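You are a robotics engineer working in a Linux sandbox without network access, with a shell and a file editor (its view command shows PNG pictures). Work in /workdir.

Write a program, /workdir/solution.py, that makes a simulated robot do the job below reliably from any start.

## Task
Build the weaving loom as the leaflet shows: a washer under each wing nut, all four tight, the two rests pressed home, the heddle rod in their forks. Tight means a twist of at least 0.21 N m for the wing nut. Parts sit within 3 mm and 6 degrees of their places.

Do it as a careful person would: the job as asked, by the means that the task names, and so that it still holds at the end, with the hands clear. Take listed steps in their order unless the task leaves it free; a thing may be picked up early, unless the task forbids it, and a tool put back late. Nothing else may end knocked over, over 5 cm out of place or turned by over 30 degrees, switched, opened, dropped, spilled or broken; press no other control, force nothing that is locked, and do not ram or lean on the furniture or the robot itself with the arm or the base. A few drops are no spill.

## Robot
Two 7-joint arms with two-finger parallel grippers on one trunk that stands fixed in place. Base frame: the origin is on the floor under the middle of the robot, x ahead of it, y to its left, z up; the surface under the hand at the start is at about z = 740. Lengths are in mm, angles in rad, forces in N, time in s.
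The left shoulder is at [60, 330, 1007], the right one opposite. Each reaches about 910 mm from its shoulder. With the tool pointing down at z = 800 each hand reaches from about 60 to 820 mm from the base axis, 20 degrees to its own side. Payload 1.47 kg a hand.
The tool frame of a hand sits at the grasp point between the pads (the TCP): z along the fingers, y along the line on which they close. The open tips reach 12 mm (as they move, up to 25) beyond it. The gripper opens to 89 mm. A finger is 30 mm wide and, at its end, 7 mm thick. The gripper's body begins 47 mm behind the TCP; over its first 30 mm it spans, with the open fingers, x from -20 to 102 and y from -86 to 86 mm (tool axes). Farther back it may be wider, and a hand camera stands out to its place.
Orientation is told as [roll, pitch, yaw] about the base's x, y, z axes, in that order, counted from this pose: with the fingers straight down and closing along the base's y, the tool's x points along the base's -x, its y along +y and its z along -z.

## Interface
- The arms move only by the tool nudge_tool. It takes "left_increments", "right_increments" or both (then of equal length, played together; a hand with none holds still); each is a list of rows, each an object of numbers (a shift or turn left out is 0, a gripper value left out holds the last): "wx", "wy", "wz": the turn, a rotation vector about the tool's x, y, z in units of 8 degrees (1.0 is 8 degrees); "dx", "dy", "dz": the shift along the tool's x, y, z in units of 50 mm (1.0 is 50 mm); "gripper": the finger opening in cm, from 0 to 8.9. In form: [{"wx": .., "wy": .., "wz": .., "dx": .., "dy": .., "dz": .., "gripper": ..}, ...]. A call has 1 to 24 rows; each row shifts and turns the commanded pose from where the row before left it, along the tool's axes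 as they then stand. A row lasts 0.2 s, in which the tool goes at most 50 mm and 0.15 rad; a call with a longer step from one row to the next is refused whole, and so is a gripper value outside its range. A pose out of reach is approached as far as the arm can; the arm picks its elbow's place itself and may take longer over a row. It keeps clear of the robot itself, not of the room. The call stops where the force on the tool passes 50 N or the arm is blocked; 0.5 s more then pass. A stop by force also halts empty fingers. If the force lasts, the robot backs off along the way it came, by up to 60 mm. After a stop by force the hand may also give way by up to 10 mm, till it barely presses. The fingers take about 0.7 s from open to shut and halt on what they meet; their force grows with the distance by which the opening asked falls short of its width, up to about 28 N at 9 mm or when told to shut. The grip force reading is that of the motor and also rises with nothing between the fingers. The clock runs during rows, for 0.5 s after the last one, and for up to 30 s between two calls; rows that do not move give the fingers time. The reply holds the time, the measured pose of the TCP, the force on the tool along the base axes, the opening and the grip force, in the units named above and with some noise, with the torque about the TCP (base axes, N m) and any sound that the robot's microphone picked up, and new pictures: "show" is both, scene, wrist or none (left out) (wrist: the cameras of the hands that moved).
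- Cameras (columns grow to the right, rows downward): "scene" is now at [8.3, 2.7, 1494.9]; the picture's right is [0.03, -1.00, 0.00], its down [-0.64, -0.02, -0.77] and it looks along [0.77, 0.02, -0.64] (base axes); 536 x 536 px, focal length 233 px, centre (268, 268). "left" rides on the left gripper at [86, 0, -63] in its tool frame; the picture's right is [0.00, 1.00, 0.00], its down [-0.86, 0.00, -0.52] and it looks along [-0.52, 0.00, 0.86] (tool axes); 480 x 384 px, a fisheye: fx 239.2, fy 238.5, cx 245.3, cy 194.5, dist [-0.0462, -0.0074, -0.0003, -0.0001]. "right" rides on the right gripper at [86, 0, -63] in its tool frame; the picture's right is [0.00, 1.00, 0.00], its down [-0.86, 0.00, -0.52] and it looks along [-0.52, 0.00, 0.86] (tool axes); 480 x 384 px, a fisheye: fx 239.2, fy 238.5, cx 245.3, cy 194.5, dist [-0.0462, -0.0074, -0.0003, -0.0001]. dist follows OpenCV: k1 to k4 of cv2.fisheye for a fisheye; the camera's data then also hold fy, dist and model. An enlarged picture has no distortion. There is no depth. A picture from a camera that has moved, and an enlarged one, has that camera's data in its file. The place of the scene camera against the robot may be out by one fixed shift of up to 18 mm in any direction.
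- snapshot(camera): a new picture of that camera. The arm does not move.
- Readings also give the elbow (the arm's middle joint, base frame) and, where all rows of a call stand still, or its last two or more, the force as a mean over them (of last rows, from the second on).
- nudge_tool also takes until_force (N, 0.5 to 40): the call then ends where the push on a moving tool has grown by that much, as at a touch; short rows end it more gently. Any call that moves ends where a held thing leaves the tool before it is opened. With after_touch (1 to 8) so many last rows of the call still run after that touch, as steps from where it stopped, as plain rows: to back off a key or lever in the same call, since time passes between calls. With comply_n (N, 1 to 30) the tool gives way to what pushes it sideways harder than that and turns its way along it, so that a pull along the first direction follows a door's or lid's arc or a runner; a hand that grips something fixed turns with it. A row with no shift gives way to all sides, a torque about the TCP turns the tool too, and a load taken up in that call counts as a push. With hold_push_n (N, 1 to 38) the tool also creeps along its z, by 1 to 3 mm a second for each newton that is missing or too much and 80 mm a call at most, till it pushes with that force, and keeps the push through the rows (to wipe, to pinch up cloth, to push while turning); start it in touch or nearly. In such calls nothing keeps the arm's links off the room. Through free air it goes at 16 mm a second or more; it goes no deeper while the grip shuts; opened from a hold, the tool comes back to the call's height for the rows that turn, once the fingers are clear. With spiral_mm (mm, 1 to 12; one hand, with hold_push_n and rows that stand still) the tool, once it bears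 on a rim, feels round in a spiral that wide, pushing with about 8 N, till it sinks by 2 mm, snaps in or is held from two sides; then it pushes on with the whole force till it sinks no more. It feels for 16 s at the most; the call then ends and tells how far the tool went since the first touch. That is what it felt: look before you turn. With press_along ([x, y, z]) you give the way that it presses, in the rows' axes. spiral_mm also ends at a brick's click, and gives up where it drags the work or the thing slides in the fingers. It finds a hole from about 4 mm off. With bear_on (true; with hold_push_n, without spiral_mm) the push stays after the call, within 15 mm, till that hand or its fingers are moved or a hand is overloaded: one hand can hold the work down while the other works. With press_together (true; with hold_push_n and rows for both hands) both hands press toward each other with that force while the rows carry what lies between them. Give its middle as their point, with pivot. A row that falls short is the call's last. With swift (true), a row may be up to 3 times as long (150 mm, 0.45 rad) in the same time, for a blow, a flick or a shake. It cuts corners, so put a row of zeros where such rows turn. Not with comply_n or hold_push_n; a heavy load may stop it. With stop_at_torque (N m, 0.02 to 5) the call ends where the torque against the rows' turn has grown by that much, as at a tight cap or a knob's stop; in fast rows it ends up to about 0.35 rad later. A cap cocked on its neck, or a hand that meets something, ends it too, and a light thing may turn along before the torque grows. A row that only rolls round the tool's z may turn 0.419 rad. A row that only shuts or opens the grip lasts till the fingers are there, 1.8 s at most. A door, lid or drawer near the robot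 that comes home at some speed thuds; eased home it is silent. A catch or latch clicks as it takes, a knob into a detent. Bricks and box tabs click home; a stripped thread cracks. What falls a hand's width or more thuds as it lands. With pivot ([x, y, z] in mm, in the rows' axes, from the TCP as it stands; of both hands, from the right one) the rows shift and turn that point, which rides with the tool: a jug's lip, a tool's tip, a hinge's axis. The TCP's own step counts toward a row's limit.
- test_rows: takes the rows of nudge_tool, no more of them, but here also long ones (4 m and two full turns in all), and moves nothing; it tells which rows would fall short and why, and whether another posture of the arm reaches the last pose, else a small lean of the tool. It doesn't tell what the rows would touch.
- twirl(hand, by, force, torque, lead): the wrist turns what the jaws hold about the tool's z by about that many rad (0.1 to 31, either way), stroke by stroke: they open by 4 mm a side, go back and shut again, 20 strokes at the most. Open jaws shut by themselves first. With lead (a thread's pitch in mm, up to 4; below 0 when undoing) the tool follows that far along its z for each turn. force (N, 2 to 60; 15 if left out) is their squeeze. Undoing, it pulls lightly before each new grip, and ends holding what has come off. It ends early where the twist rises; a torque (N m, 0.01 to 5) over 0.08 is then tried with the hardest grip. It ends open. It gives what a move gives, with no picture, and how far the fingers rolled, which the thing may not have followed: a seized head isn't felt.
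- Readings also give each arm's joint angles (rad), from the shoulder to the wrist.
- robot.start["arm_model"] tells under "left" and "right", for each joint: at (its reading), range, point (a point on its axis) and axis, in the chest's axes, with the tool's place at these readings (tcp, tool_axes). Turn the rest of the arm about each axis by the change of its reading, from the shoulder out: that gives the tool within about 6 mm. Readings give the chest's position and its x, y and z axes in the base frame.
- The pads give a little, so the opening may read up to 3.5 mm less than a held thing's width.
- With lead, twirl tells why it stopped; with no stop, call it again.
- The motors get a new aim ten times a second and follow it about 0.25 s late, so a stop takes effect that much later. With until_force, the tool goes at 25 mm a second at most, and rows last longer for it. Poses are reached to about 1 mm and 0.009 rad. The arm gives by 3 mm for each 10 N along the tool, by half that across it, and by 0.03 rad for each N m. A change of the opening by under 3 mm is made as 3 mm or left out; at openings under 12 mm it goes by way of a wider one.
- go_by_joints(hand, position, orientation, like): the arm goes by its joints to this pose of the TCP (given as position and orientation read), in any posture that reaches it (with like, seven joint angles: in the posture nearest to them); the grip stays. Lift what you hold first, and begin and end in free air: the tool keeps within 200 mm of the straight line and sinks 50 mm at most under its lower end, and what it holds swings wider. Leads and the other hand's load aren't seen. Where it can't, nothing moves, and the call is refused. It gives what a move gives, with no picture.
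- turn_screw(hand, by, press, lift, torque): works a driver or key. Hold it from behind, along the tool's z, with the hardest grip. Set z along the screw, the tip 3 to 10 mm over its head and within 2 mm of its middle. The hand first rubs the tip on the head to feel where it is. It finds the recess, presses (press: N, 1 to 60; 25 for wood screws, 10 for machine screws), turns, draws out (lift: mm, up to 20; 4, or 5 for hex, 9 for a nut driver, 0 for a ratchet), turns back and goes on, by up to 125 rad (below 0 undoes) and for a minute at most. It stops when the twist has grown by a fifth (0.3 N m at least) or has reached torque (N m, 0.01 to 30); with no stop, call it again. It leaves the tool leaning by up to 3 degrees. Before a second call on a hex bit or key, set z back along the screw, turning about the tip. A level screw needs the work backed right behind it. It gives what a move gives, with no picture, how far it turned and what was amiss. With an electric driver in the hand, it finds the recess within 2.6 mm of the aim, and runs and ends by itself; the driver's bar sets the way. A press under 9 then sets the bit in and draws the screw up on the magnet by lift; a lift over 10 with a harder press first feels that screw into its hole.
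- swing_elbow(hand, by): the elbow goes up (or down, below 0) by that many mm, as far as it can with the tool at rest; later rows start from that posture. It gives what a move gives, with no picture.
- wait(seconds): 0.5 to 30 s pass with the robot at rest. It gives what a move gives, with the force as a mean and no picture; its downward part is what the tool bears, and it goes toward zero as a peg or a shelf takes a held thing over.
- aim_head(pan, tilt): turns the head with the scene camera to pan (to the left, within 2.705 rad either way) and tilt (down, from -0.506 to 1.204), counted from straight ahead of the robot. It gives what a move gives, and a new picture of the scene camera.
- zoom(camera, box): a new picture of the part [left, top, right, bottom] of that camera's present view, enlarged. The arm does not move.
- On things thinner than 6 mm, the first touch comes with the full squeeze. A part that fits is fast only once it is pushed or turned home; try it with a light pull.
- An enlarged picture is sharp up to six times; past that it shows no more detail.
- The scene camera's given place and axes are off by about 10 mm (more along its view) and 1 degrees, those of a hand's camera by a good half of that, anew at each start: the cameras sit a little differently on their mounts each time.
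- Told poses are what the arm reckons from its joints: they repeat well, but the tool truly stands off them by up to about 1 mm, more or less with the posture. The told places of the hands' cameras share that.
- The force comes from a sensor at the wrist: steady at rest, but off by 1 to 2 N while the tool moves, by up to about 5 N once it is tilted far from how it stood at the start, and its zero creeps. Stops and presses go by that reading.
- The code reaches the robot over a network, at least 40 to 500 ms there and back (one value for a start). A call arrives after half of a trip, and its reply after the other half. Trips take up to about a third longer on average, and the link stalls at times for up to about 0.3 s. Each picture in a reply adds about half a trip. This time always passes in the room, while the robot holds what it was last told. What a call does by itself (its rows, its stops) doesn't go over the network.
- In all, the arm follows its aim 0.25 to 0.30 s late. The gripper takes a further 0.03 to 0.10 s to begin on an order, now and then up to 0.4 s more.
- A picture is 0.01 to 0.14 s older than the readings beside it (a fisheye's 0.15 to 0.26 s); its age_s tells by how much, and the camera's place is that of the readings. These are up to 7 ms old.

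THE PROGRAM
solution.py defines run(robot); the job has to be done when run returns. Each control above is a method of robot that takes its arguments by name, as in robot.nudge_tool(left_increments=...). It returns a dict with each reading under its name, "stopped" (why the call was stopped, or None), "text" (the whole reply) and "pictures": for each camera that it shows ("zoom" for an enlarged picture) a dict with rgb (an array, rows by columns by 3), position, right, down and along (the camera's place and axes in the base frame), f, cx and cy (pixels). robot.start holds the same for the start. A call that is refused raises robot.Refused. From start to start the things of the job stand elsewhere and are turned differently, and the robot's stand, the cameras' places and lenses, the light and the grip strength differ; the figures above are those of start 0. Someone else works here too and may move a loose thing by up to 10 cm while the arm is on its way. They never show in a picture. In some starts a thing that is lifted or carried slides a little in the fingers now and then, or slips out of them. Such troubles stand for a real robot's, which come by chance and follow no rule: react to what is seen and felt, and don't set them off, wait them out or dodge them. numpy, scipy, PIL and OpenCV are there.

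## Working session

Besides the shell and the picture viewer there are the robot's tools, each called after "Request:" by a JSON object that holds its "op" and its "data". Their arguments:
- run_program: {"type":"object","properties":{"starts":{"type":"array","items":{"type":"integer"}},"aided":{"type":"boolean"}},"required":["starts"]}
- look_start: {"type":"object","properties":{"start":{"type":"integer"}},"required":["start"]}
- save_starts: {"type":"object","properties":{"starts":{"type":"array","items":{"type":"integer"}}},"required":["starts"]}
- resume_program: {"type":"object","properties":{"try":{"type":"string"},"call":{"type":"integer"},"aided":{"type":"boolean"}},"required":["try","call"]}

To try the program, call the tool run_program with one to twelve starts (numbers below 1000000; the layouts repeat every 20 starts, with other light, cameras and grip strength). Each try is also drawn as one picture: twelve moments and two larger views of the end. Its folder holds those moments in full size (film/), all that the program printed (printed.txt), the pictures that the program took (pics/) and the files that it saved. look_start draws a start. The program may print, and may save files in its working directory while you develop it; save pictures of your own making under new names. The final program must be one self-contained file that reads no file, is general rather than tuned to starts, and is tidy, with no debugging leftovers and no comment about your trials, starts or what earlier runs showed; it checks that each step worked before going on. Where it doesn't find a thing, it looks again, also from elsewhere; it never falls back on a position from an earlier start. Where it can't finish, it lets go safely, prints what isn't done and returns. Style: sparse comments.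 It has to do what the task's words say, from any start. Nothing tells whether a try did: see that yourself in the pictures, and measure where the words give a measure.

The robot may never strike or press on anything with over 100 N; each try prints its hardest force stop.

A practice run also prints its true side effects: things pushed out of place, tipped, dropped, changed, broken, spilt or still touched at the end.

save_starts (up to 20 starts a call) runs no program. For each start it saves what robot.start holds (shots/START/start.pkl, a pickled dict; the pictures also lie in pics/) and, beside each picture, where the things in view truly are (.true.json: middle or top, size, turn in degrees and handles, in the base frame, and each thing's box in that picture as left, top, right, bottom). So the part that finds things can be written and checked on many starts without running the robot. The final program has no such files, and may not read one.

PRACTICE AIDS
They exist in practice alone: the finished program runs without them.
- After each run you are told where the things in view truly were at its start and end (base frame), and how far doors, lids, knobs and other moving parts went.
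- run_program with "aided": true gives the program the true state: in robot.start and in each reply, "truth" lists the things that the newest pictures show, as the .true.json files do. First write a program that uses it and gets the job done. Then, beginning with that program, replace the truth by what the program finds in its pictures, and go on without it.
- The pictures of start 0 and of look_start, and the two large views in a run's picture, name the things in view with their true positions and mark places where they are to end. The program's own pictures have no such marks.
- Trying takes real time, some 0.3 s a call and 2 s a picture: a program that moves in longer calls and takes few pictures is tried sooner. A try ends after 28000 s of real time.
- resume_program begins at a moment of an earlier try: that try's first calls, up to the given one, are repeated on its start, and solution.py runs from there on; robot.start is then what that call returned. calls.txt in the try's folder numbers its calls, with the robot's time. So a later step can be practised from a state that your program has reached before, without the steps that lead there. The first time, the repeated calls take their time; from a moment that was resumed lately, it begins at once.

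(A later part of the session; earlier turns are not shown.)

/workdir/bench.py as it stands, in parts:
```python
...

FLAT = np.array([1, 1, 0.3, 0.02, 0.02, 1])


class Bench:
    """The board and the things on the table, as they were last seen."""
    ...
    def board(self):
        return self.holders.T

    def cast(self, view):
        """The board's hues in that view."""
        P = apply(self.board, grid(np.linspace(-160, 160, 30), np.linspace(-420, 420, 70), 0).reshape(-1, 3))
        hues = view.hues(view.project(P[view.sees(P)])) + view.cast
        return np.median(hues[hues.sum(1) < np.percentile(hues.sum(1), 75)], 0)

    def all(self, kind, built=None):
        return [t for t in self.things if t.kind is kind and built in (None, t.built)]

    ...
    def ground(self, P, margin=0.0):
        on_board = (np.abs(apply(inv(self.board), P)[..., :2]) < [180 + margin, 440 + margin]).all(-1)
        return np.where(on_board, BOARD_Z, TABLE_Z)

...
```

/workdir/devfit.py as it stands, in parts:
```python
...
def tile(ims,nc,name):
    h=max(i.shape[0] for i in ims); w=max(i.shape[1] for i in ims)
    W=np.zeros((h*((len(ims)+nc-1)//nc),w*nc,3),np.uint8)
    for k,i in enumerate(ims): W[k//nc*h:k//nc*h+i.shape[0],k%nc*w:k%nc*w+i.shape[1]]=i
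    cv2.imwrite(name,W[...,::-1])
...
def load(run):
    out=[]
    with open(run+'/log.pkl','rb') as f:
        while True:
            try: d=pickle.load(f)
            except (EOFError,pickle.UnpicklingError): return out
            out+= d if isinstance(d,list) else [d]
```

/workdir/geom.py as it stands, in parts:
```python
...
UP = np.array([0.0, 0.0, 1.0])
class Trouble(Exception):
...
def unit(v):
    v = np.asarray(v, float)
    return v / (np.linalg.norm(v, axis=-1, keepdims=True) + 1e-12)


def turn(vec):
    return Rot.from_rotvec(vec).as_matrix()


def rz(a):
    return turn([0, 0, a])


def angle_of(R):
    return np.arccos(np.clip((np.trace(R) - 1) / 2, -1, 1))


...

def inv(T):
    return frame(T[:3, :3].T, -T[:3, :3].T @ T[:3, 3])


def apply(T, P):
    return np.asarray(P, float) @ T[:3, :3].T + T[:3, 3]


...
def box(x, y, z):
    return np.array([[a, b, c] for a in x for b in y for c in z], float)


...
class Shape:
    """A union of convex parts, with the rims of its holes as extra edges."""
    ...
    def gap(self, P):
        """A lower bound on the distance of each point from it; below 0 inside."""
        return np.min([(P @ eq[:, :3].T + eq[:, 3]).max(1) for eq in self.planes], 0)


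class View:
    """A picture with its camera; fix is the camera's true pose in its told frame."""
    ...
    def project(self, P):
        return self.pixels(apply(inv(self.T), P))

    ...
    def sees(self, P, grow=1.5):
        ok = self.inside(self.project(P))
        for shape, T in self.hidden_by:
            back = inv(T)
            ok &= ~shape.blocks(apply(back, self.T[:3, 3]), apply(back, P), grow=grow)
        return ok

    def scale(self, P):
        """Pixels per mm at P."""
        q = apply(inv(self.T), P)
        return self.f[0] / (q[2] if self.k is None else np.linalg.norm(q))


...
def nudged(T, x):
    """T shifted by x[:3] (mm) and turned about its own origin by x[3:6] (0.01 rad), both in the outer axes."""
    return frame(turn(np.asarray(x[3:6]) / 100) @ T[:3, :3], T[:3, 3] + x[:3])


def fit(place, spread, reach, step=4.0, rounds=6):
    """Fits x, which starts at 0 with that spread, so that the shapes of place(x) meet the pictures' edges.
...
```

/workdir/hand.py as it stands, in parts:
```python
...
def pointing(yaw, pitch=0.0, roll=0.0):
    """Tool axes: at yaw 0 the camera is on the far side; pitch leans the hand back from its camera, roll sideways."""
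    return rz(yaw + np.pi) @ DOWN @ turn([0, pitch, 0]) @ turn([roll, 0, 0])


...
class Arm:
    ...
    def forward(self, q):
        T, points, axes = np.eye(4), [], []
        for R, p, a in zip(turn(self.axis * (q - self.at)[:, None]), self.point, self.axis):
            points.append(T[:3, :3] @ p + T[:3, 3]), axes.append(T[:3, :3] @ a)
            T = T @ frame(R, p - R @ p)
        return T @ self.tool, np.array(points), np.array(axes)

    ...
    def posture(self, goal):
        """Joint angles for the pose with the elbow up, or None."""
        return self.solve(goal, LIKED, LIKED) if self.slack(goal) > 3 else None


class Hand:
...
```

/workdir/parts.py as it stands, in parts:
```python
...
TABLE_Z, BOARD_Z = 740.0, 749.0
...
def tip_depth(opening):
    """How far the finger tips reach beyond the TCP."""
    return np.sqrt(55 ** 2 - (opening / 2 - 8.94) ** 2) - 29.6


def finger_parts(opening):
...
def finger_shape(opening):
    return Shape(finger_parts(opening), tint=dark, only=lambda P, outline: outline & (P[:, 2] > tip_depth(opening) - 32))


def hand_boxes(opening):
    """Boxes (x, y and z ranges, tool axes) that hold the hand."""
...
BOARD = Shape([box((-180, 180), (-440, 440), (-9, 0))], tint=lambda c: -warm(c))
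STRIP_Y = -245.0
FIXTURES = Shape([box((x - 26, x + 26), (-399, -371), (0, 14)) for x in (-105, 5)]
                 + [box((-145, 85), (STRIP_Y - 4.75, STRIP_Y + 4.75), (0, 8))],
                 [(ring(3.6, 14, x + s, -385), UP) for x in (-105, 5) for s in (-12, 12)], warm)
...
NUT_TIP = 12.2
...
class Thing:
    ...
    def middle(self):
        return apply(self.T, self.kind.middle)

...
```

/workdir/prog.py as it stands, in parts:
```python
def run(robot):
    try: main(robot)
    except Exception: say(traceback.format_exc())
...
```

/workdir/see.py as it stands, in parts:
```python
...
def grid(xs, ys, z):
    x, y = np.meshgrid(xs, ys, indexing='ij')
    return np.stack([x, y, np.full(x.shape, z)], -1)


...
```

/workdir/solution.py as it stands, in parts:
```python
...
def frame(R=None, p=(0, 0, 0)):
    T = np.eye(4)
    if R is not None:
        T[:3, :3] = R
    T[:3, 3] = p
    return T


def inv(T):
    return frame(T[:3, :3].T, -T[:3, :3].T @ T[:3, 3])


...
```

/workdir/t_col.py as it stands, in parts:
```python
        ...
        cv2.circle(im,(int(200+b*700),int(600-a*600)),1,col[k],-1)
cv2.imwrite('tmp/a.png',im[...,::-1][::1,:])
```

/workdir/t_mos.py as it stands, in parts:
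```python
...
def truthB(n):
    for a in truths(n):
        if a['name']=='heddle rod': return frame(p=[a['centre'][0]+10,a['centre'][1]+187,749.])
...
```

```bash
cd /workdir
cat > /tmp/t.py <<'EOF'
import sys; sys.path.insert(0,'/workdir')
from hand import *
import pickle,time
np.set_printoptions(precision=2,suppress=True,linewidth=170)
s=pickle.load(open('shots/0/start.pkl','rb'))
for h in ('left','right'):
    a=Arm(s['arm_model'][h],s['chest position']); print(a.range.T, a.wrist)
a=Arm(s['arm_model']['right'],s['chest position'])
for yaw in np.arange(-3,3.1,0.5):
  o=[]
  for pitch in (1.15,-0.42):
    G=frame(pointing(yaw,pitch),[430,-100,755]); t=time.time(); q=a.posture(G)
    o+=[None] if q is None else [q,a.forward(q)[1][5].round(),a.forward(q)[1][3].round()]
  print(yaw,*o)
print(time.time()-t)
EOF
python3 /tmp/t.py; sed -n 1,60p runs/010_start0/solution.py >/dev/null; tail -60 runs/010_start0/solution.py
```

```text
[[-3.05 -2.02 -3.05 -0.05 -3.05 -1.66 -3.05]
 [ 3.05  2.06  3.05  3.16  3.05  3.11  3.05]] [  67.02   35.88 -246.8 ]
[[-3.05 -2.02 -3.05 -0.05 -3.05 -1.66 -3.05]
 [ 3.05  2.06  3.05  3.16  3.05  3.11  3.05]] [  63.24  -42.17 -246.84]
-3.0 [ 0.07  1.31  0.64  1.01 -0.16  2.04 -2.61] [ 632. -110.  916.] [ 351. -278. 1043.] [ 0.38  0.28  0.08  2.47 -1.59  0.14 -1.27] [ 361. -183.  989.] [ 179. -278. 1275.]
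-2.5 [ 0.79  1.34 -0.46  0.81  0.26  2.2   2.89] [575.  32. 923.] [ 285. -137. 1027.] [-0.08  0.43  0.84  2.55  1.15 -0.34  1.95] [ 287. -119.  969.] [ 216. -303. 1259.]
-2.0 [ 1.11  1.23 -0.58  1.15  0.02  1.91  2.56] [475.  99. 914.] [ 214.  -82. 1064.] [0.47 0.27 0.14 2.48 1.39 0.18 1.25] [ 332. -142.  990.] [ 170. -266. 1276.]
-1.5 [ 1.41  1.05 -0.63  1.61 -0.22  1.49  2.42] [366.  98. 908.] [ 134.  -64. 1117.] [0.41 0.28 0.06 2.43 0.98 0.45 1.07] [ 368. -172.  995.] [ 180. -274. 1273.]
-1.0 [ 1.46  0.78 -0.49  2.02 -0.73  1.14  2.57] [288.  45. 914.] [ 110.  -95. 1182.] [0.38 0.35 0.03 2.29 0.67 0.69 0.85] [ 412. -177. 1001.] [ 199. -272. 1264.]
-0.5 [ 0.96  0.53  0.06  2.34 -1.52  1.18  2.85] [248. -25. 922.] [ 169. -170. 1233.] [0.38 0.44 0.04 2.13 0.41 0.89 0.61] [ 448. -159. 1006.] [ 218. -264. 1250.]
0.0 [ 0.45  0.44  0.42  2.63 -2.24  1.22  2.93] [ 235. -116.  924.] [ 202. -238. 1251.] [0.41 0.51 0.06 2.   0.18 1.02 0.35] [ 465. -126. 1010.] [ 230. -252. 1238.]
0.5 None [ 0.46  0.54  0.09  1.94 -0.03  1.09  0.07] [ 460.  -90. 1011.] [ 232. -239. 1232.]
1.0 [ 0.52  0.4  -0.23  2.67  2.39  1.14 -3.  ] [ 316. -258.  925.] [ 205. -262. 1258.] [ 0.5   0.52  0.13  1.97 -0.24  1.06 -0.21] [ 435.  -64. 1011.] [ 223. -232. 1235.]
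1.5 [ 0.02  0.5   0.09  2.41  1.62  1.08 -2.89] [ 398. -293.  923.] [ 246. -322. 1239.] [ 0.53  0.46  0.17  2.08 -0.46  0.96 -0.47] [ 398.  -59. 1008.] [ 208. -234. 1246.]
2.0 [-0.93  1.17  1.03  2.16  0.11  0.8  -2.1 ] [ 457. -318.  891.] [ 264. -527. 1096.] [ 0.52  0.38  0.19  2.24 -0.7   0.78 -0.73] [ 364.  -77. 1004.] [ 191. -244. 1260.]
2.5 [-0.51  1.12  0.83  1.71  0.1   1.35 -2.27] [ 560. -269.  901.] [ 323. -432. 1102.] [ 0.48  0.3   0.18  2.39 -0.99  0.56 -0.97] [ 343. -113.  998.] [ 177. -259. 1271.]
3.0 [-0.14  1.23  0.7   1.25 -0.05  1.82 -2.45] [ 622. -176.  909.] [ 352. -336. 1066.] [ 0.42  0.27  0.12  2.47 -1.34  0.3  -1.18] [ 346. -159.  992.] [ 174. -272. 1276.]
0.007410526275634766
    dump()
def main(robot):
    t0=time.time()
    st = dict(robot.start); L, R = Hand(robot, st, 'left'), Hand(robot, st, 'right')
    L.jump(frame(pointing(0),[400,480,1000]))
    R.calibrate(); say(six(R.fix))
    B=frame(p=[689,120,749.]); vs=[]
    for P,yaw,pitch in (([-140,-400,0],0,0.1),([-100,-390,0],1.6,-0.2),([-100,-390,0],-1.6,-0.2),([-100,-390,0],2.7,0.1)):
        T=eye_pose(apply(B,P),yaw,pitch,170); R.jump(lifted(T,40)); R.move(T)
        vs.append(R.look(apply(B,P),70)); keep('board',vs[-1],opening=R.opening)
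    R.fix,B,met=R.fit_mount(vs,R.fix,B,3); say(six(R.fix),six(B),met)
    TU=all_turns()
    def see(tag,P,yaw,size,pitch=0.2,dist=135):
        T=eye_pose(P,yaw,pitch,dist); T[2,3]=max(T[2,3],815)
        R.jump(lifted(T,50)); R.move(T); v=R.look(P,size); keep(tag,v,opening=R.opening); return v
    def inhand(tag,size=26):
        v=R.look(apply(R.pose,[0,0,20]),size); keep(tag,v,opening=R.opening); return v
    # touch
    for pitch in (0,0.5):
        T=frame(pointing(0,pitch),[600,-200,0]); T[2,3]=749+6-low_point(T,25)
        R.jump(lifted(T,70)); R.grip(25); R.settle(T); rep(R,'settled'); say('F',R.rest())
        r=R.shift([0,0,-10],step=0.5,until_force=1.5); rep(R,'touch',r); say(r['text']); say('F',R.rest(),'low',low_point(R.pose,R.opening))
        R.shift([0,0,60],step=30)
    # washer
    W=frame(p=[569,-125,757.])
    v=see('washer',W[:3,3],0,14); W,met=refine([v],WASHER,W,[2,2,0.3,0,0,0],2); say('washer',six(W),met)
    T=frame(pointing(0),W[:3,3]+[0,0,25.4-3.5]); R.grip(28); R.move(lifted(T,30)); R.settle(lifted(T,7)); R.settle(T); rep(R,'at washer')
    inhand('open'); R.grip(0); rep(R,'closed'); R.shift([0,0,40]); rep(R,'lifted'); v=inhand('washer held')
    Wh,met=refine([v],WASHER,R.pose@inv(T)@W,[2,2,2,10,10,0],2); say('in hand',six(inv(R.pose)@Wh),six(inv(T)@W),met)
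    T=frame(pointing(0),[600,-200,749+25.4+1]); R.move(lifted(T,40)); R.settle(T); R.grip(28); R.shift([0,0,40])
    W=frame(p=[600,-200,749.])
    for height in (0.5,-0.5):
        v=see('flat',W[:3,3],0,20); W,met=refine([v],WASHER,W,[2,2,0.3,0,0,0],3); say('flat washer',six(W),met)
        T=frame(pointing(0),W[:3,3]+[0,0,25.4+height]); R.grip(26); R.move(lifted(T,30)); R.settle(lifted(T,4)); R.move(T,step=2); R.rest(); rep(R,'at flat')
        R.grip(0); rep(R,'closed'); inhand('flat closed'); R.shift([0,0,30]); rep(R,'lifted'); v=inhand('flat held')
        R.move(lifted(T,2),step=10); R.grip(28); R.shift([0,0,40])
    say('real',time.time()-t0)
    # nut
    def nut(P,yaw):
        v=see('nut',P,yaw,30); out=[refine([v],NUT,T,[3,3,3,20,20,20],1.5,step=8) for T in match([v],NUT,brass,np.array(P,float),TU,18)]
        N,met=max(out,key=lambda a:a[1]); say('nut',N[:3,3],'tilt',np.degrees(np.arccos(N[2,2])),'low',apply(N,NUT.V)[:,2].min(),met); return N
    N=nut([691,-229,754],0.6); tip=apply(N,[0,0,NUT_TIP]); yaw=wrap(np.arctan2(N[1,0],N[0,0])+np.pi/2,np.pi)
    T=frame(pointing(yaw),[tip[0],tip[1],749+0.6+24.9]); R.grip(42); R.move(lifted(T,40)); R.settle(lifted(T,12)); R.settle(T); rep(R,'at nut')
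    R.grip(0); rep(R,'closed'); R.shift([0,0,40]); rep(R,'lifted'); v=inhand('nut held')
    Nh,met=refine([v],NUT,R.pose@inv(T)@N,[2,2,2,10,10,10],2); say('in hand',six(inv(R.pose)@Nh),six(inv(T)@N),met)
    G=inv(R.pose)@Nh
    # wings toward -y at the spot
    w=N[:3,2]; a=wrap(-np.pi/2-np.arctan2(w[1],w[0])); T=frame(rz(a)@T[:3,:3],[430,-100,740+1.2+24.9]); say('yaw',yaw,a)
    R.shift([0,0,40]); R.move(lifted(T,90)); R.move(lifted(T,10)); R.settle(T); R.grip(42); R.shift([0,0,50])
    N=nut([430,-100,744],np.pi/2); tip=apply(N,[0,0,NUT_TIP]); w=N[:3,2]; yaw=np.arctan2(-w[1],-w[0])
    for pitch in (1.15,):
        Rm=pointing(yaw,pitch); T=frame(Rm,tip-Rm@[-11.5,0,24.9-4.4]); T[2,3]+=740.5-low_point(T,32); say('contact in tool',apply(inv(T),tip),'posture',R.arm.posture(T))
        R.jump(lifted(T,90)); R.move(lifted(T,14)); R.settle(T); rep(R,'at tilted'); inhand('tilted open',35)
        R.grip(0); rep(R,'closed'); R.shift([0,0,40]); rep(R,'lifted'); v=inhand('tilted held',35)
        Nh,met=refine([v],NUT,R.pose@inv(T)@N,[2,2,2,10,10,10],2); say('in hand',six(inv(R.pose)@Nh),six(inv(T)@N),met)
        G=inv(R.pose)@Nh
        T=frame(pointing(yaw,-0.42),[430,-100,0]); T[2,3]=740.6-min(low_point(T,32),apply(T@G,NUT.V)[:,2].min()); say('tilt',np.degrees(np.arccos((T@G)[2,2])),'fingers',low_point(T,32),'nut',apply(T@G,NUT.V)[:,2].min())
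        R.shift([0,0,30]); R.move(lifted(T,50)); R.move(lifted(T,8)); R.settle(T); rep(R,'placing'); inhand('placing',35); R.grip(42); inhand('released',35); R.shift([0,0,50])
        N=nut(apply(T@G,[0,0,6])*[1,1,0]+[0,0,746],np.pi/2)
    say('real',time.time()-t0,st['time_s'])
```

View /workdir/runs/010_start0/film.png

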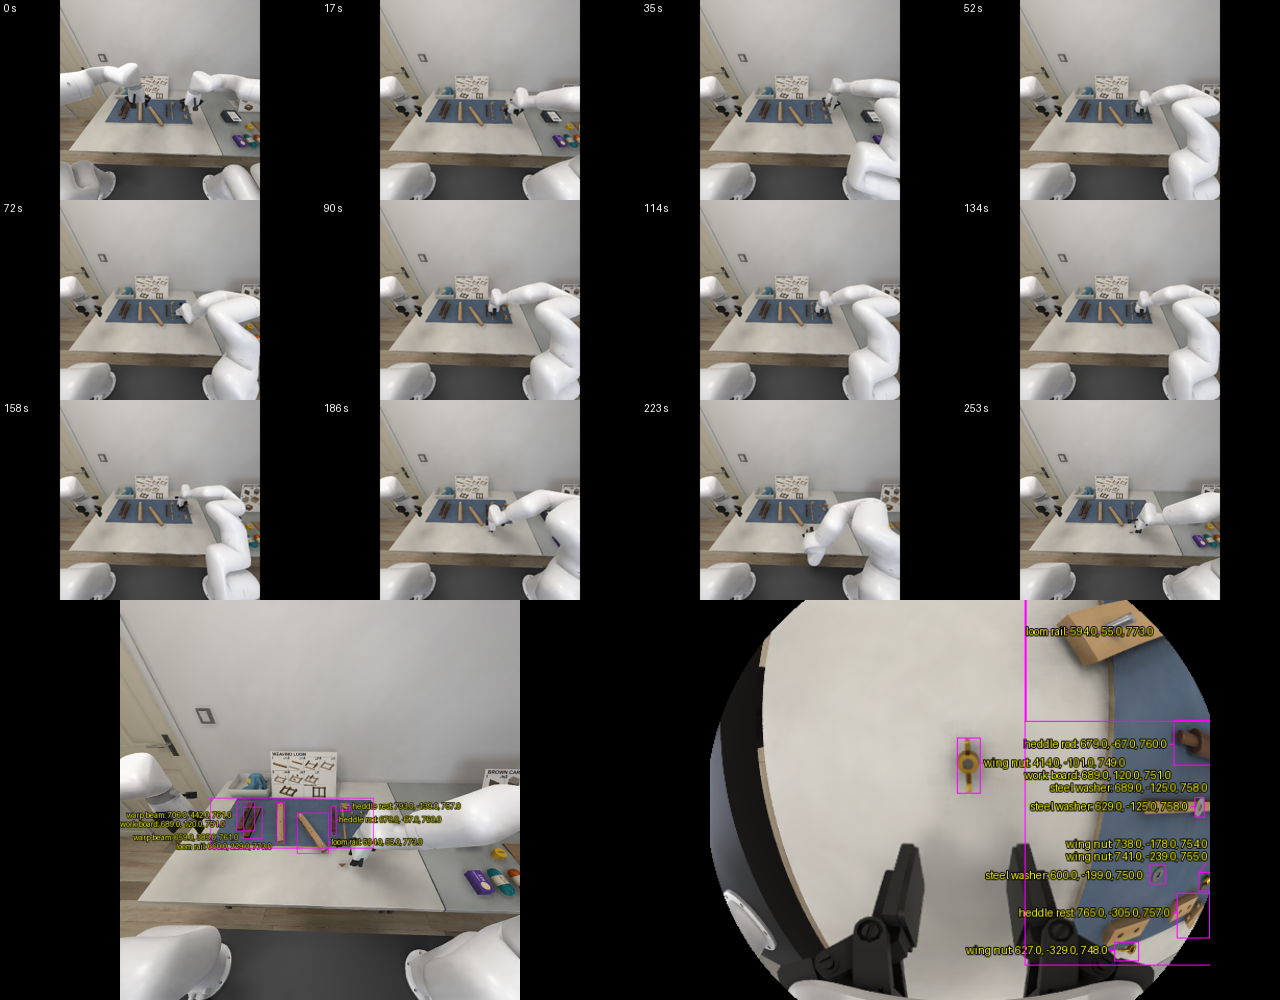

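```bash
cd /workdir && cat > hand.py <<'EOF'
from bench import *

DOWN = np.diag([-1.0, 1.0, -1.0])
LIKED = np.array([0.3, 0.4, 0.0, 1.3, 0.0, 0.9, 0.0])
SEEDS = [LIKED, LIKED + [0, 0, 0, 0.8, 1.5, 0, -2.2], LIKED + [0, 0, 0, 0.8, -1.5, 0, 2.2]]
SWING_Z = BOARD_Z + 105


def pointing(yaw, pitch=0.0):
    """Tool axes: at yaw 0 the camera is on the far side; pitch leans the hand back from its camera."""
    return rz(yaw + np.pi) @ DOWN @ turn([0, pitch, 0])


def lifted(T, height):
    return shifted(T, height * UP)


class Arm:
    def __init__(self, model, chest):
        self.at, self.range = np.array(model['at']), np.array(model['range'])
        self.point, self.axis = np.array(model['point']) + chest, unit(model['axis'])
        self.tool = frame(Rot.from_matrix(np.transpose(model['tool_axes'])).as_matrix(), np.add(model['tcp'], chest))
        self.shoulder = self.point[0]
        self.wrist = apply(inv(self.tool), self.point[5])
        self.span = 648.9
        self.solved = {}

    def forward(self, q):
        T, points, axes = np.eye(4), [], []
        for R, p, a in zip(turn(self.axis * (q - self.at)[:, None]), self.point, self.axis):
            points.append(T[:3, :3] @ p + T[:3, 3]), axes.append(T[:3, :3] @ a)
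            T = T @ frame(R, p - R @ p)
        return T @ self.tool, np.array(points), np.array(axes)

    def slack(self, T):
        """How much farther the arm could stretch at this pose."""
        z = T[..., :3, 2]
        d = T[..., :3, 3] + z * self.wrist[2] - self.shoulder
        along = (d * z).sum(-1)
        return self.span - np.hypot(along, np.sqrt((d * d).sum(-1) - along ** 2) - np.hypot(*self.wrist[:2]))

    def solve(self, goal, q, liked=None, rounds=50):
        q = np.array(q, float)
        for i in range(rounds):
            T, points, axes = self.forward(q)
            e = np.r_[(goal[:3, 3] - T[:3, 3]) / 300, Rot.from_matrix(goal[:3, :3] @ T[:3, :3].T).as_rotvec()]
            settling = liked is not None and i < rounds // 2
            if not settling and np.linalg.norm(e) < 1e-3:
                return q
            J = np.vstack([np.cross(axes, T[:3, 3] - points).T / 300, axes.T])
            back = J.T @ np.linalg.inv(J @ J.T + 5e-4 * np.eye(6))
            d = back @ e
            if settling:
                d += 0.3 * (np.eye(7) - back @ J) @ (liked - q)
            q = np.clip(q + d / max(1, np.abs(d).max() / 0.4), self.range[:, 0] + 0.05, self.range[:, 1] - 0.05)
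        return None

    def comfortable(self, q):
        """Whether the joints have room, and the wrist and elbow stay clear of the table and the trunk."""
        elbow, wrist = self.forward(q)[1][[3, 5]]
        return (np.minimum(q - self.range[:, 0], self.range[:, 1] - q).min() > 0.2 and wrist[2] > TABLE_Z + 125
                and elbow[2] > TABLE_Z + 250 and np.hypot(*wrist[:2]) > 260 and wrist[0] > 150)

    def posture(self, goal):
        """Comfortable joint angles near the pose, or None."""
        key = tuple(np.r_[goal[:3, 3] / 20, goal[:3, 0] * 12, goal[:3, 2] * 12].round())
        if self.slack(goal) < 5:
            return None
        if key not in self.solved:
            found = (self.solve(goal, seed, LIKED) for seed in SEEDS)
            self.solved[key] = next((q for q in found if q is not None and self.comfortable(q)), None)
        return self.solved[key]


class Hand:
    def __init__(self, robot, state, name):
        self.robot, self.state, self.name = robot, state, name
        self.side = 1 if name == 'left' else -1
        self.arm = Arm(state['arm_model'][name], state['chest position'])
        self.lens = View(state['pictures'][name])
        self.mount = inv(self.pose) @ self.lens.told
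        self.fix, self.cast = np.eye(4), np.zeros(2)
        self.aim, self.rested = self.pose, True
        self.load, self.grasp = None, None

    def reading(self, what):
        return np.array(self.state[f'{self.name}_{what}'], float)

    @property
    def pose(self):
        return frame(Rot.from_euler('xyz', self.reading('orientation')).as_matrix() @ DOWN, self.reading('position'))

    @property
    def opening(self):
        return float(self.reading('gripper_width'))

    @property
    def joints(self):
        return self.reading('joint angles')

    def call(self, control, **args):
        reply = getattr(self.robot, control)(**args)
        self.state.update(reply)
        off = inv(self.aim) @ self.pose
        if reply['stopped'] or np.linalg.norm(off[:3, 3]) > 6 or angle_of(off[:3, :3]) > 0.05:
            self.aim = self.pose
        if self.load:
            self.load.T = self.pose @ self.grasp
        self.rested = False
        return reply

    def way(self, start, goal, step):
        """Poses along a straight line, turning evenly."""
        spin = Rot.from_matrix(goal[:3, :3] @ start[:3, :3].T).as_rotvec()
        shift = goal[:3, 3] - start[:3, 3]
        n = int(np.ceil(max(np.linalg.norm(shift) / step, np.linalg.norm(spin) / 0.14, 1e-3)))
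        return [frame(turn(spin * s) @ start[:3, :3], start[:3, 3] + shift * s) for s in np.arange(1, n + 1) / n]

    def follow(self, poses, pause=0, openings=None, **how):
        """Plays the poses, then that many still rows, with openings by row; tells why the hand stopped, if it did."""
        poses = poses + poses[-1:] * pause
        for first in range(0, len(poses), 24):
            rows = []
            for i, T in enumerate(poses[first:first + 24], first):
                d = inv(self.aim) @ T
                values = np.r_[d[:3, 3] / 50, Rot.from_matrix(d[:3, :3]).as_rotvec() / np.radians(8)].round(6)
                rows.append({k: float(v) for k, v in zip(('dx', 'dy', 'dz', 'wx', 'wy', 'wz'), values) if v})
                if i in (openings or {}):
                    rows[-1]['gripper'] = float(np.clip(openings[i], 0, 89)) / 10
                rows[-1] = rows[-1] or {'dz': 0.0}
                self.aim = T
            stopped = self.call('nudge_tool', **{f'{self.name}_increments': rows}, **how)['stopped']
            if stopped:
                return stopped
        self.rested = pause > 1
        return None

    def move(self, *goals, step=40.0, **how):
        poses = [self.aim]
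        for goal in goals:
            poses += self.way(poses[-1], goal, step)
        return self.follow(poses[1:], **how)

    def shift(self, by, **how):
        return self.move(shifted(self.aim, by), **how)

    def rolled(self, angle, step=0.41):
        """The poses of a turn about the tool's own axis."""
        n = int(np.ceil(abs(angle) / step + 1e-6))
        return [self.aim @ frame(rz(angle * s)) for s in np.arange(1, n + 1) / n]

    def settle(self, goal, within=0.35, lever=30.0):
        """Works off what the joints leave short of the pose."""
        for _ in range(4):
            off = goal[:3, :3] @ self.pose[:3, :3].T
            miss = goal[:3, 3] - self.pose[:3, 3]
            if max(np.linalg.norm(miss[:2]), abs(miss[2]) / 2, lever * angle_of(off)) < within:
                break
            self.move(frame(off @ self.aim[:3, :3], self.aim[:3, 3] + miss), pause=1)

    def grip(self, opening):
        self.follow([self.aim], openings={0: opening})
        self.rested = True
        return self.opening

    def rest(self):
        if not self.rested:
            self.follow([self.aim])
            self.rested = True

    def above(self, T, height):
        """The pose so much higher, drawn in as far as the arm's reach asks."""
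        T = lifted(T, height)
        while self.arm.slack(T) < 6:
            T = shifted(T, 2 * unit((self.arm.shoulder - T[:3, 3]) * [1, 1, 0.2]))
        return T

    def outline(self):
        """The corners of the hand and its load, in tool axes."""
        corners = [box(*b) for b in hand_boxes(self.opening)]
        return np.vstack(corners + ([apply(self.grasp, self.load.kind.shape.V)] if self.load else []))

    def jump(self, goal, like):
        reply = self.call('go_by_joints', hand=self.name, position=goal[:3, 3].tolist(), like=like.tolist(),
                          orientation=Rot.from_matrix(goal[:3, :3] @ DOWN).as_euler('xyz').tolist())
        self.aim = self.pose
        return reply['stopped']

    def travel(self, goal, wall=np.inf, like=None, opening=None):
        """Goes up, over by the joints, and down to the pose, keeping on this side of the wall."""
        like = self.arm.posture(goal) if like is None else like
        if like is None:
            raise Trouble(f'the {self.name} hand cannot reach {goal[:3, 3].round()}')
        outline, openings = self.outline(), None if opening is None else {0: opening}
        off = inv(self.aim) @ goal
        if np.linalg.norm(off[:3, 3]) > 50 or angle_of(off[:3, :3]) > 0.35 or np.abs(like - self.joints).max() > 1:
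            for back in (0, 50, 100, 150, 200):
                start, end = (self.above(shifted(T, [-min(back, max(T[0, 3] - 400, 0)), 0, 0]),
                                         max(SWING_Z + back / 2 - apply(T, outline)[:, 2].min(), 0)) for T in (self.aim, goal))
                ends = [self.arm.solve(T, q) for T, q in ((start, self.joints), (end, like))]
                ends = [q if found is None else found for found, q in zip(ends, (self.joints, like))]
                swept = np.vstack([apply(self.arm.forward(q)[0], outline) for q in np.linspace(*ends, 16)])
                if swept[:, 0].max() < wall - 15 and swept[:, 2].min() > SWING_Z - 25:
                    break
            if np.linalg.norm(start[:3, 3] - self.aim[:3, 3]) > 8:
                self.insist(self.move(self.above(self.aim, min(start[2, 3] - self.aim[2, 3], 60)), start))
            self.insist(self.jump(end, ends[1]))
        self.insist(self.move(goal, pause=2, openings=openings))

    def insist(self, stopped):
        if stopped:
            raise Trouble(f'the {self.name} hand was stopped: {stopped}')

    def view(self, picture):
        view = View(picture, self.fix, self.cast)
        view.tool = view.told @ inv(self.mount)
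        view.hidden_by = [(Shape([box(*b) for b in hand_boxes(self.opening)[[0, 2, 5, 6, 7, 8, 9, 10]]]), view.tool)]
        return view

    def zoom(self, left, top, right, bottom):
        self.rest()
        reply = self.robot.zoom(camera=self.name, box=[int(left), int(top), int(right), int(bottom)])
        return self.view(reply['pictures']['zoom'])

    def look(self, points, margin=8.0):
        """An enlarged picture that holds these points with a margin in mm."""
        self.rest()
        self.lens.T = self.pose @ self.mount @ self.fix
        points = np.reshape(points, (-1, 3))
        uv = self.lens.project(points)
        half = np.clip(np.ptp(uv, axis=0).max() / 2 + margin * self.lens.scale(points.mean(0)), 36, 150)
        centre = np.clip((uv.min(0) + uv.max(0)) / 2, half, self.lens.size - half)
        return self.zoom(*(centre - half), *(centre + half))

    def eye_pose(self, target, yaw, height):
        """The upright pose that has the camera so high over the target."""
        R = pointing(yaw)
        return frame(R, target + height * UP - R @ self.mount[:3, 3])

    def study_fingers(self):
        """Finds how the camera sits on its mount from the outlines of the fingers."""
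        self.travel(frame(pointing(-self.side * 1.9, 0.85), [370, 400 * self.side, 890]))
        self.fingers = []
        for opening, area in ((89, (120, 134, 370, 384)), (50, (150, 194, 340, 384)), (20, (160, 200, 330, 370))):
            self.grip(opening)
            view = self.zoom(*area)
            view.hidden_by = []
            self.fingers.append((view, finger_shape(self.opening)))
        tries = []
        for x, y in ((0, 0), (6, 0), (-6, 0), (0, 7), (0, -7)):
            tries.append(self.fit_mount(frame(p=[x, y, 0]), 9))
            if tries[-1][-1] > 0.9:
                break
        self.fix = self.fit_mount(max(tries, key=lambda found: found[-1])[0], 1)[0]

    def fit_mount(self, fix, reach, stands=(), board=np.eye(4)):
        """The camera's mount and the board's pose that best suit the fingers and these sets of views."""
        def place(x):
            to_told = inv(nudged(fix, x))
            items = [(v, shape, v.T @ to_told @ inv(self.mount)) for v, shape in self.fingers]
            for k, views in enumerate(stands):
                error = nudged(views[0].tool, x[9 + 6 * k:]) @ inv(views[0].tool)
                seen = to_told @ inv(views[0].told) @ error @ nudged(board, np.r_[x[6:8], 0, 0, 0, x[8]])
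                items += [(v, shape, v.T @ seen) for v in views for shape in (BOARD, FIXTURES)]
            return items

        x, met = fit(place, [8, 8, 8, 1, 1, 1, 8, 8, 2] + [0.5, 0.5, 0.7, 0.12, 0.12, 0.12] * len(stands), reach, rounds=7)
        return nudged(fix, x), nudged(board, np.r_[x[6:8], 0, 0, 0, x[8]]), met
EOF
python3 - <<'EOF'
import re
s=open('/workdir/geom.py').read()
s=s.replace('''def inv(T):''','''def shifted(T, by):
    return frame(T[:3, :3], T[:3, 3] + by)


def inv(T):''')
open('/workdir/geom.py','w').write(s)
s=open('/workdir/bench.py').read()
s=s.replace('''FLAT = np.array([1, 1, 0.3, 0.02, 0.02, 1])


''','''
''')
open('/workdir/bench.py','w').write(s)
EOF
cat > /tmp/t.py <<'EOF'
import sys; sys.path.insert(0,'/workdir')
from hand import *
from t_mos import truthB
import pickle,time
np.set_printoptions(precision=1,suppress=True,linewidth=170)
for n in list(range(22))+[40,1007]:
    s=pickle.load(open(f'shots/{n}/start.pkl','rb'))
    try:
        b=Bench([View(p) for p in s['pictures'].values()])
        print(n,b.board[:2,3]-truthB(n)[:2,3],np.degrees(np.arctan2(b.board[1,0],b.board[0,0])).round(),end=' | ')
    except Exception as e: print(n,e)
print(s.keys())
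EOF
python3 /tmp/t.py
```

```text
0 [-1. -2.] 0.0 | 1 [ 1. -4.] 0.0 | 2 [ -5. -10.] 2.0 | 3 [-7.  2.] 0.0 | 4 [1. 2.] 0.0 | 5 [-1. -2.] 0.0 | 6 [-5.  6.] 0.0 | 7 [1. 2.] 0.0 | 8 [1. 2.] 0.0 | 9 [5. 6.] 0.0 | 10 [11. 14.] -2.0 | 11 [5. 0.] 0.0 | 12 [1. 6.] 0.0 | 13 [-5.  2.] 0.0 | 14 [1. 4.] 0.0 | 15 [1. 2.] 0.0 | 16 [ 1. -4.] 0.0 | 17 [7. 6.] 0.0 | 18 [-13.   4.] 0.0 | 19 [-1.  6.] 0.0 | 20 [-7. -2.] 0.0 | 21 [1. 2.] 0.0 | 40 [-7. -8.] 0.0 | 1007 [ 1. -4.] 0.0 | dict_keys(['stopped', 'text', 'time_s', 'left_position', 'left_orientation', 'left_wrist_force', 'left_ft_torque', 'left_gripper_width', 'left_grip_force', 'left_joint angles', 'left_elbow', 'right_position', 'right_orientation', 'right_wrist_force', 'right_ft_torque', 'right_gripper_width', 'right_grip_force', 'right_joint angles', 'right_elbow', 'chest position', 'chest axes', 'head pan, tilt', 'pictures', 'arm_model'])
```

```bash
cd /workdir && python3 - <<'EOF'
s=open('hand.py').read()
s=s.replace('''        if reply['stopped'] or np.linalg.norm(off[:3, 3]) > 6 or angle_of(off[:3, :3]) > 0.05:
''','''        give = np.linalg.norm(self.reading('wrist_force'))
        if reply['stopped'] or np.linalg.norm(off[:3, 3]) > 2.5 + 0.3 * give or angle_of(off[:3, :3]) > 0.025 + 0.002 * give:
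''')
open('hand.py','w').write(s)
s=open('bench.py').read()
s=s.replace('''    def cast(self, view):
        """The board's hues in that view."""
        P = apply(self.board, grid(np.linspace(-160, 160, 30), np.linspace(-420, 420, 70), 0).reshape(-1, 3))
        hues = view.hues(view.project(P[view.sees(P)])) + view.cast
''','''    @property
    def wall(self):
        """Where the things that stand behind the board begin."""
        return self.board[0, 3] + 183

    def cast(self, views):
        """The board's hues in these views."""
        P = apply(self.board, grid(np.linspace(-160, 160, 30), np.linspace(-420, 420, 70), 0).reshape(-1, 3))
        hues = np.vstack([view.hues(view.project(P))[view.sees(P)] + view.cast for view in views])
''')
open('bench.py','w').write(s)
EOF
cat > plan.py <<'EOF'
from hand import *
from collections import namedtuple
from itertools import product

X, Y, Z = np.eye(3)
PAD_HALF, PAD_INSET = 14.5, 1.4
Carry = namedtuple('Carry', 'cost hand grip tool opening grasp goal release')


def both(*values):
    return (0.0,) + tuple(s * v for v in values for s in (1, -1))


class Grip:
    """A way to hold a kind: the pads close along axis on an anchor, which lies one of these margins inside them."""

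    def __init__(self, axis, width, anchors, margins, pitches=(0.0,), rolls=(0.0,), floor=1.5, cost=0.0):
        self.axis, self.width, self.floor = axis, width, floor
        self.anchors = np.array(anchors, float)
        self.turns = [(turn([0, p, 0]), turn([r, 0, 0]), cost + abs(p) + 8 * abs(r)) for p, r in product(pitches, rolls)]
        self.seats = np.array([[s * (PAD_HALF - m), 0, tip_depth(width) - PAD_INSET - m] for m in margins for s in both(1)])
        self.seat_costs = np.array([2 * (1 - m / margins[0]) ** 2 + 0.1 * abs(s) for m in margins for s in both(1)])
        tips = np.vstack([p[p[:, 2] > 0] for p in finger_parts(width)[:2]])
        body = np.vstack([box(*b) for b in hand_boxes(width + 14)[:4]])
        self.lows = np.vstack([tips, body])
        self.heights = np.r_[np.full(len(tips), floor), np.full(len(body), 5.0)]

    def poses(self, T):
        """Costs, tool poses, and those poses square to the thing, as it sits once the pads have closed."""
        anchors = apply(T, self.anchors)[:, None]
        costs = (np.linalg.norm(self.anchors - self.anchors[0], axis=1)[:, None] / 40 + self.seat_costs).ravel()
        for sign, (pitch, roll, cost) in product((1, -1), self.turns):
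            y = sign * T[:3, :3] @ self.axis
            z = unit(y[2] * y - UP)
            square = np.stack([np.cross(y, z), y, z], 1) @ pitch
            if abs((square @ roll)[2, 1]) < 0.6:
                yield (costs + cost,) + tuple(frames(R, (anchors - self.seats @ R.T).reshape(-1, 3)) for R in (square @ roll, square))


def frames(R, places):
    T = np.tile(frame(R), (len(places), 1, 1))
    T[:, :3, 3] = places
    return T


def bar_grip(width, height, margins):
    return Grip(Y, width, [(x, 0, height) for x in both(25, 50, 70)], margins, both(0.15, 0.3, 0.45), both(0.1, 0.2, 0.3))


LEANS = both(0.15, 0.3, 0.42, 0.55, 0.7, 0.85, 1.0, 1.1, 1.17)
NUT_WINGS = Grip(Y, 2.5, [(0, 0, 14.5)], [3.3])
GRIPS = {
    rail: [bar_grip(32, 10, [5.5, 3, 1])],
    beam: [bar_grip(30, 8, [4.5, 2, 0.5])],
    rod: [bar_grip(22, 0, [6.5, 4.5, 3])],
    washer: [Grip(Y, 18.06, [(0, 0, 0.8)], [3.0, 2.3], both(0.12, 0.25, 0.38, 0.5))],
    nut: [Grip(X, 31.8, [(0, 0, NUT_TIP)], [4, 3, 2.5, 2.1, 1.7], LEANS, both(0.15, 0.3), floor=-0.2),
          Grip(Z, 17.4, [(0, 0, 8.7)], [4, 3, 2], both(0.2), both(0.15, 0.3, 0.45), floor=0.3, cost=2.5)],
    rest: [Grip(X, 40, [(0, 0, z) for z in (27, 20, 13)], [7, 5, 4, 3, 2], LEANS, both(0.15), floor=0.8),
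           Grip(Y, 16, [(0, 0, 20)], [7, 4], both(0.2), cost=0.3),
           Grip(Z, 50, [(0, 0, 13)], [5, 3], both(0.2), cost=3.0)],
}


class Planner:
    def __init__(self, bench, hands):
        self.bench, self.hands = bench, hands

    def clear_of_room(self, grip, tools):
        P = np.einsum('nij,kj->nki', tools[:, :3, :3], grip.lows) + tools[:, None, :3, 3]
        return ((P[..., 2] - self.bench.ground(P, 1.5) >= grip.heights) & (P[..., 0] < self.bench.wall)).all(1)

    def crowding(self, grip, tool, own, others):
        """A cost for how little room the hand has there, and the opening that suits it; None if it has no room."""
        back = inv(tool)
        own, others = apply(back, own), apply(back, others)
        others = others[(np.abs(others - [35, 0, -50]) < [80, 90, 90]).all(1)]
        for slack, cost in ((14, 0.0), (9, 0.3), (5.5, 1.0)):
            boxes = hand_boxes(grip.width + slack)
            fingers = boxes[[5, 6, 8, 9]]
            fingers[0, 1, 0], fingers[2, 1, 1] = grip.width / 2, -grip.width / 2
            fingers[[0, 2], 2, 1] = tip_depth(grip.width)
            near = min(distance(fingers, others), distance(boxes[[0, 1, 2, 3, 4, 7, 10]], np.vstack([own, others])) - 3)
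            if near > (3.0 if slack > 6 else 0.8):
                return cost + 0.3 * max(3 - near, 0), grip.width + slack
        return None

    def strain(self, hand, tool):
        """A cost for how hard the pose is on the arm; None if it is out of reach."""
        q = hand.arm.posture(tool) if hand.arm.slack(tool) > 7 else None
        if q is None or hand.arm.forward(q)[1][5, 0] > self.bench.wall - 70:
            return None
        return max(25 - hand.arm.slack(tool), 0) / 25 + max(abs(q[6]) - 2.4, 0) + 0.03 * abs(q[6])

    def surroundings(self, thing, place):
        return np.vstack([t.points for t in self.bench.near(place, 260, [thing])] + [np.zeros((1, 3))])

    def carries(self, thing, T, goals, grips, hands=None):
        """The cheapest way to take the thing at T and bring it to one of the (cost, pose) goals with one grip."""
        picks = []
        for grip in grips:
            for costs, tools, squares in grip.poses(T):
                picks += [(costs[k], grip, tools[k], squares[k]) for k in np.flatnonzero(self.clear_of_room(grip, tools))]
        points = thing.kind.points[::3]
        others = self.surroundings(thing, T[:3, 3])
        goal_costs, poses = np.array([g[0] for g in goals]), np.array([g[1] for g in goals])
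        around, best = {}, None
        for cost, grip, tool, square in sorted(picks, key=lambda p: p[0]):
            if best and cost + goal_costs.min() >= best.cost - 0.2:
                break
            ends = poses @ inv(T) @ square
            end_costs = goal_costs + 0.5 * np.arccos(np.clip(-ends[:, 2, 2], -1, 1))
            able = [(h, np.flatnonzero(h.arm.slack(ends) > 7)) for h in hands or self.hands if h.arm.slack(tool) > 7]
            able = [(h, ks[self.clear_of_room(grip, ends[ks])]) for h, ks in able]
            able = [(h, ks) for h, ks in able if len(ks) and self.strain(h, tool) is not None]
            room = self.crowding(grip, tool, apply(T, points), others) if able else None
            for hand, ks in able if room else ():
                there = inv(hand.aim) @ tool
                so_far = cost + room[0] + self.strain(hand, tool) + 0.5 * (angle_of(there[:3, :3]) > 0.3 or np.linalg.norm(there[:3, 3]) > 120)
                for k in ks[np.argsort(end_costs[ks])]:
                    if best and so_far + end_costs[k] >= best.cost:
                        break
                    strain = self.strain(hand, ends[k])
                    if strain is not None:
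                        if k not in around:
                            around[k] = self.surroundings(thing, poses[k][:3, 3])
                        release = self.crowding(grip, ends[k], apply(poses[k], points), around[k])
                        total = so_far + end_costs[k] + strain + release[0] if release else np.inf
                        if total < (best.cost if best else np.inf):
                            best = Carry(total, hand, grip, tool, room[1], inv(square) @ T, poses[k], release[1])
        return best

    def laid(self, thing, R, place):
        """The pose with these axes that has the thing's middle over the place and its lowest point on the ground."""
        T = frame(R, np.r_[place[:2], 0] - R @ thing.kind.middle)
        return lifted(T, self.bench.ground(place) - apply(T, thing.kind.shape.V)[:, 2].min())

    def free_places(self, thing, count):
        """Bare places on the table before the board, the handiest first."""
        long = thing.kind.radius > 60
        places = apply(self.bench.board, grid([-235, -275, -315, -355], np.arange(-400, 401, 50.0), 0).reshape(-1, 3))
        reach = np.linspace(-1, 1, 15)[:, None] * Y * (thing.kind.radius if long else 40)
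        others = [t for t in self.bench.things if t is not thing]
        handy = [440, thing.middle[1] if long else 0]
        free = (p for p in sorted(places, key=lambda p: np.linalg.norm(p[:2] - handy))
                if p[0] > 310 and min(t.gap(p + reach).min() for t in others) > (45 if long else 60))
        return [p for p, _ in zip(free, range(count))]

    def resting_poses(self, thing, count):
        """Poses on bare places in which the thing lies as it does now, but turned."""
        R = thing.T[:3, :3]
        if thing.kind is washer:
            places = [apply(self.bench.board, [x, STRIP_Y, 8]) for x in np.arange(-120, 61, 30.0)]
            return [frame(self.bench.board[:3, :3], p) for p in places
                    if np.linalg.norm(thing.middle - p) > 20 and all(t.gap(p)[0] > 18 for t in self.bench.all(washer) if t is not thing)]
        if thing.kind.radius > 60:
            turns = [rz(a) for a in (np.pi / 2, -np.pi / 2)]
        else:
            turns = [rz(a) @ R for a in np.arange(14) * np.pi / 7]
        return [self.laid(thing, R, p) for p in self.free_places(thing, count) for R in turns]

    def upright_goals(self, thing):
        """Poses on a bare place from which a wing nut that is let go comes to stand on its foot."""
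        return [(2 * abs(tilt) ** 2, self.laid(thing, rz(yaw) @ turn([tilt, 0, 0]), p)) for p in self.free_places(thing, 2)
                for yaw in np.arange(12) * np.pi / 6 for tilt in both(0.25, 0.35, 0.42, 0.5, 0.57)]

    def first_carry(self, thing, goals, grips):
        """A carry to a goal, else to a place from which one is possible; and whether it is the former."""
        direct = self.carries(thing, thing.T, goals, grips)
        if direct and direct.cost < 6:
            return direct, True
        onward = [(self.carries(thing, T, goals, grips), T) for T in self.resting_poses(thing, 1)]
        stops = [(carry.cost + 1.5, T) for carry, T in onward if carry]
        stop = self.carries(thing, thing.T, stops, GRIPS[thing.kind]) if stops else None
        if direct and not (stop and stop.cost < direct.cost):
            return direct, True
        return stop, False


def distance(boxes, P):
    """The least distance, along an axis, of these points from these boxes."""
    return min([np.maximum(b[:, 0] - P, P - b[:, 1]).max(1).min() for b in boxes]) if len(P) else np.inf
EOF
cat > t_plan.py <<'EOF'
from plan import *
import pickle,time,sys
np.set_printoptions(precision=2,suppress=True,linewidth=170)
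KINDS={k.name:k for k in (rail,beam,rod,washer,nut,rest)}
def world(n):
    B,ts=pickle.load(open(f'tmp/world{n}.pkl','rb')); s=pickle.load(open(f'shots/{n}/start.pkl','rb'))
    b=Bench.__new__(Bench); b.holders=Thing(holders,B,True); b.things=[b.holders]+[Thing(KINDS[k],T) for k,T in ts]
    hands=[Hand(None,s,h) for h in ('left','right')]
    return b,hands,Planner(b,hands)
def desc(c):
    if c is None: return 'NONE'
    lean=lambda T: np.degrees(np.arcsin(T[2,0])).round()
    e=c.goal@inv(c.grasp)
    return f'{c.hand.name[0]} c{c.cost:.1f} w{c.grip.width:.0f}+{c.opening-c.grip.width:.0f} p{lean(c.tool):.0f}/r{np.degrees(np.arcsin(c.tool[2,1])):.0f}->p{lean(e):.0f} {c.goal[:2,3].round()}'
if __name__=='__main__':
  for n in eval(sys.argv[1]):
    b,hands,pl=world(n); print('layout',n,b.board[:2,3].round())
    for th in b.all(nut):
        t=time.process_time(); c,fin=pl.first_carry(th,pl.upright_goals(th),GRIPS[nut][:1]); print('  nut',th.middle.round(),np.degrees(np.arccos(th.T[2,2])).round(),fin,desc(c),f'{time.process_time()-t:.1f}s')
EOF
timeout 500 python3 t_plan.py "range(0,3)"
```

```text
layout 0 [689. 121.]
  nut [ 690. -229.  755.] 99.0 False NONE 15.9s
  nut [ 741. -238.  755.] 97.0 True r c4.0 w32+14 p39/r-7->p-24 [376.  25.] 1.1s
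  nut [ 738. -176.  754.] 116.0 False r c5.7 w32+14 p0/r-1->p0 [368.  15.] 9.4s
  nut [ 627. -327.  750.] 10.0 True r c0.7 w32+14 p0/r-7->p-7 [374.  21.] 0.4s
layout 1 [640. 169.]
  nut [ 565. -121.  759.] 69.0 True r c3.6 w32+14 p0/r15->p45 [403. -82.] 1.0s
  nut [ 593. -199.  755.] 115.0 False NONE 9.9s
  nut [ 540. -166.  759.] 71.0 True r c3.6 w32+14 p0/r-14->p47 [403. -82.] 1.0s
  nut [ 494. -159.  755.] 98.0 True r c1.8 w32+14 p0/r3->p77 [367. -83.] 1.6s
layout 2 [644. 170.]
  nut [ 651. -246.  754.] 115.0 False NONE 6.2s
  nut [ 738. -144.  754.] 116.0 False r c5.8 w32+14 p0/r-1->p-0 [405.  14.] 4.2s
  nut [ 577. -143.  755.] 115.0 False l c6.8 w32+14 p31/r5->p31 [403.  26.] 8.4s
  nut [ 508. -238.  755.] 100.0 True r c3.1 w32+14 p0/r-2->p76 [407.  24.] 0.6s
```

```bash
cd /workdir && cat > /tmp/t.py <<'EOF'
import sys; sys.path.insert(0,'/workdir')
from t_plan import *
import cProfile,pstats
b,hands,pl=world(2); th=b.all(nut)[1]
cProfile.run('pl.first_carry(th,pl.upright_goals(th),GRIPS[nut][:1])','/tmp/prof')
pstats.Stats('/tmp/prof').sort_stats('cumtime').print_stats(14)
from devfit import tile
ims=[]
for n in range(10):
    b,hands,pl=world(n); im=np.full((330,430,3),60,np.uint8)
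    for t in b.things:
        P=apply(inv(b.board),t.points); col={nut:(255,220,0),rest:(230,170,120),holders:(160,160,160),washer:(255,255,255)}.get(t.kind,(120,70,40))
        for p in P[np.argsort(P[:,2])]:
            cv2.circle(im,(int((-170-p[1])*1.4),int((130-p[0])*1.0*1.0)),0,col,-1) if False else cv2.circle(im,(int((p[0]+200)*1.2),int((-p[1]-200)*1.2)),0,col,-1)
    cv2.rectangle(im,(24,-5),(456,288),(90,120,200),1); cv2.putText(im,str(n),(2,20),0,0.7,(255,255,255)); ims.append(im)
tile(ims,4,'tmp/a.png')
EOF
python3 /tmp/t.py | cut -c1-150 | tail -22
```

```text
         2520340 function calls in 8.813 seconds

   Ordered by: cumulative time
   List reduced from 196 to 14 due to restriction <14>

   ncalls  tottime  percall  cumtime  percall filename:lineno(function)
        1    0.000    0.000    8.814    8.814 {built-in method builtins.exec}
        1    0.000    0.000    8.814    8.814 <string>:1(<module>)
        1    0.008    0.008    8.782    8.782 /workdir/plan.py:167(first_carry)
       16    0.107    0.007    8.768    0.548 /workdir/plan.py:98(carries)
     4181    0.288    0.000    3.933    0.001 /workdir/plan.py:69(clear_of_room)
      570    0.008    0.000    2.851    0.005 /workdir/plan.py:88(strain)
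      570    0.013    0.000    2.721    0.005 /workdir/hand.py:64(posture)
     4181    2.681    0.001    2.681    0.001 {built-in method numpy._core._multiarray_umath.c_einsum}
      228    0.001    0.000    2.671    0.012 /workdir/hand.py:71(<genexpr>)
      127    0.000    0.000    2.670    0.021 {built-in method builtins.next}
      314    0.001    0.000    2.638    0.008 /workdir/hand.py:70(<genexpr>)
      187    0.497    0.003    2.637    0.014 /workdir/hand.py:42(solve)
     4459    0.284    0.000    0.929    0.000 /workdir/bench.py:37(ground)
```

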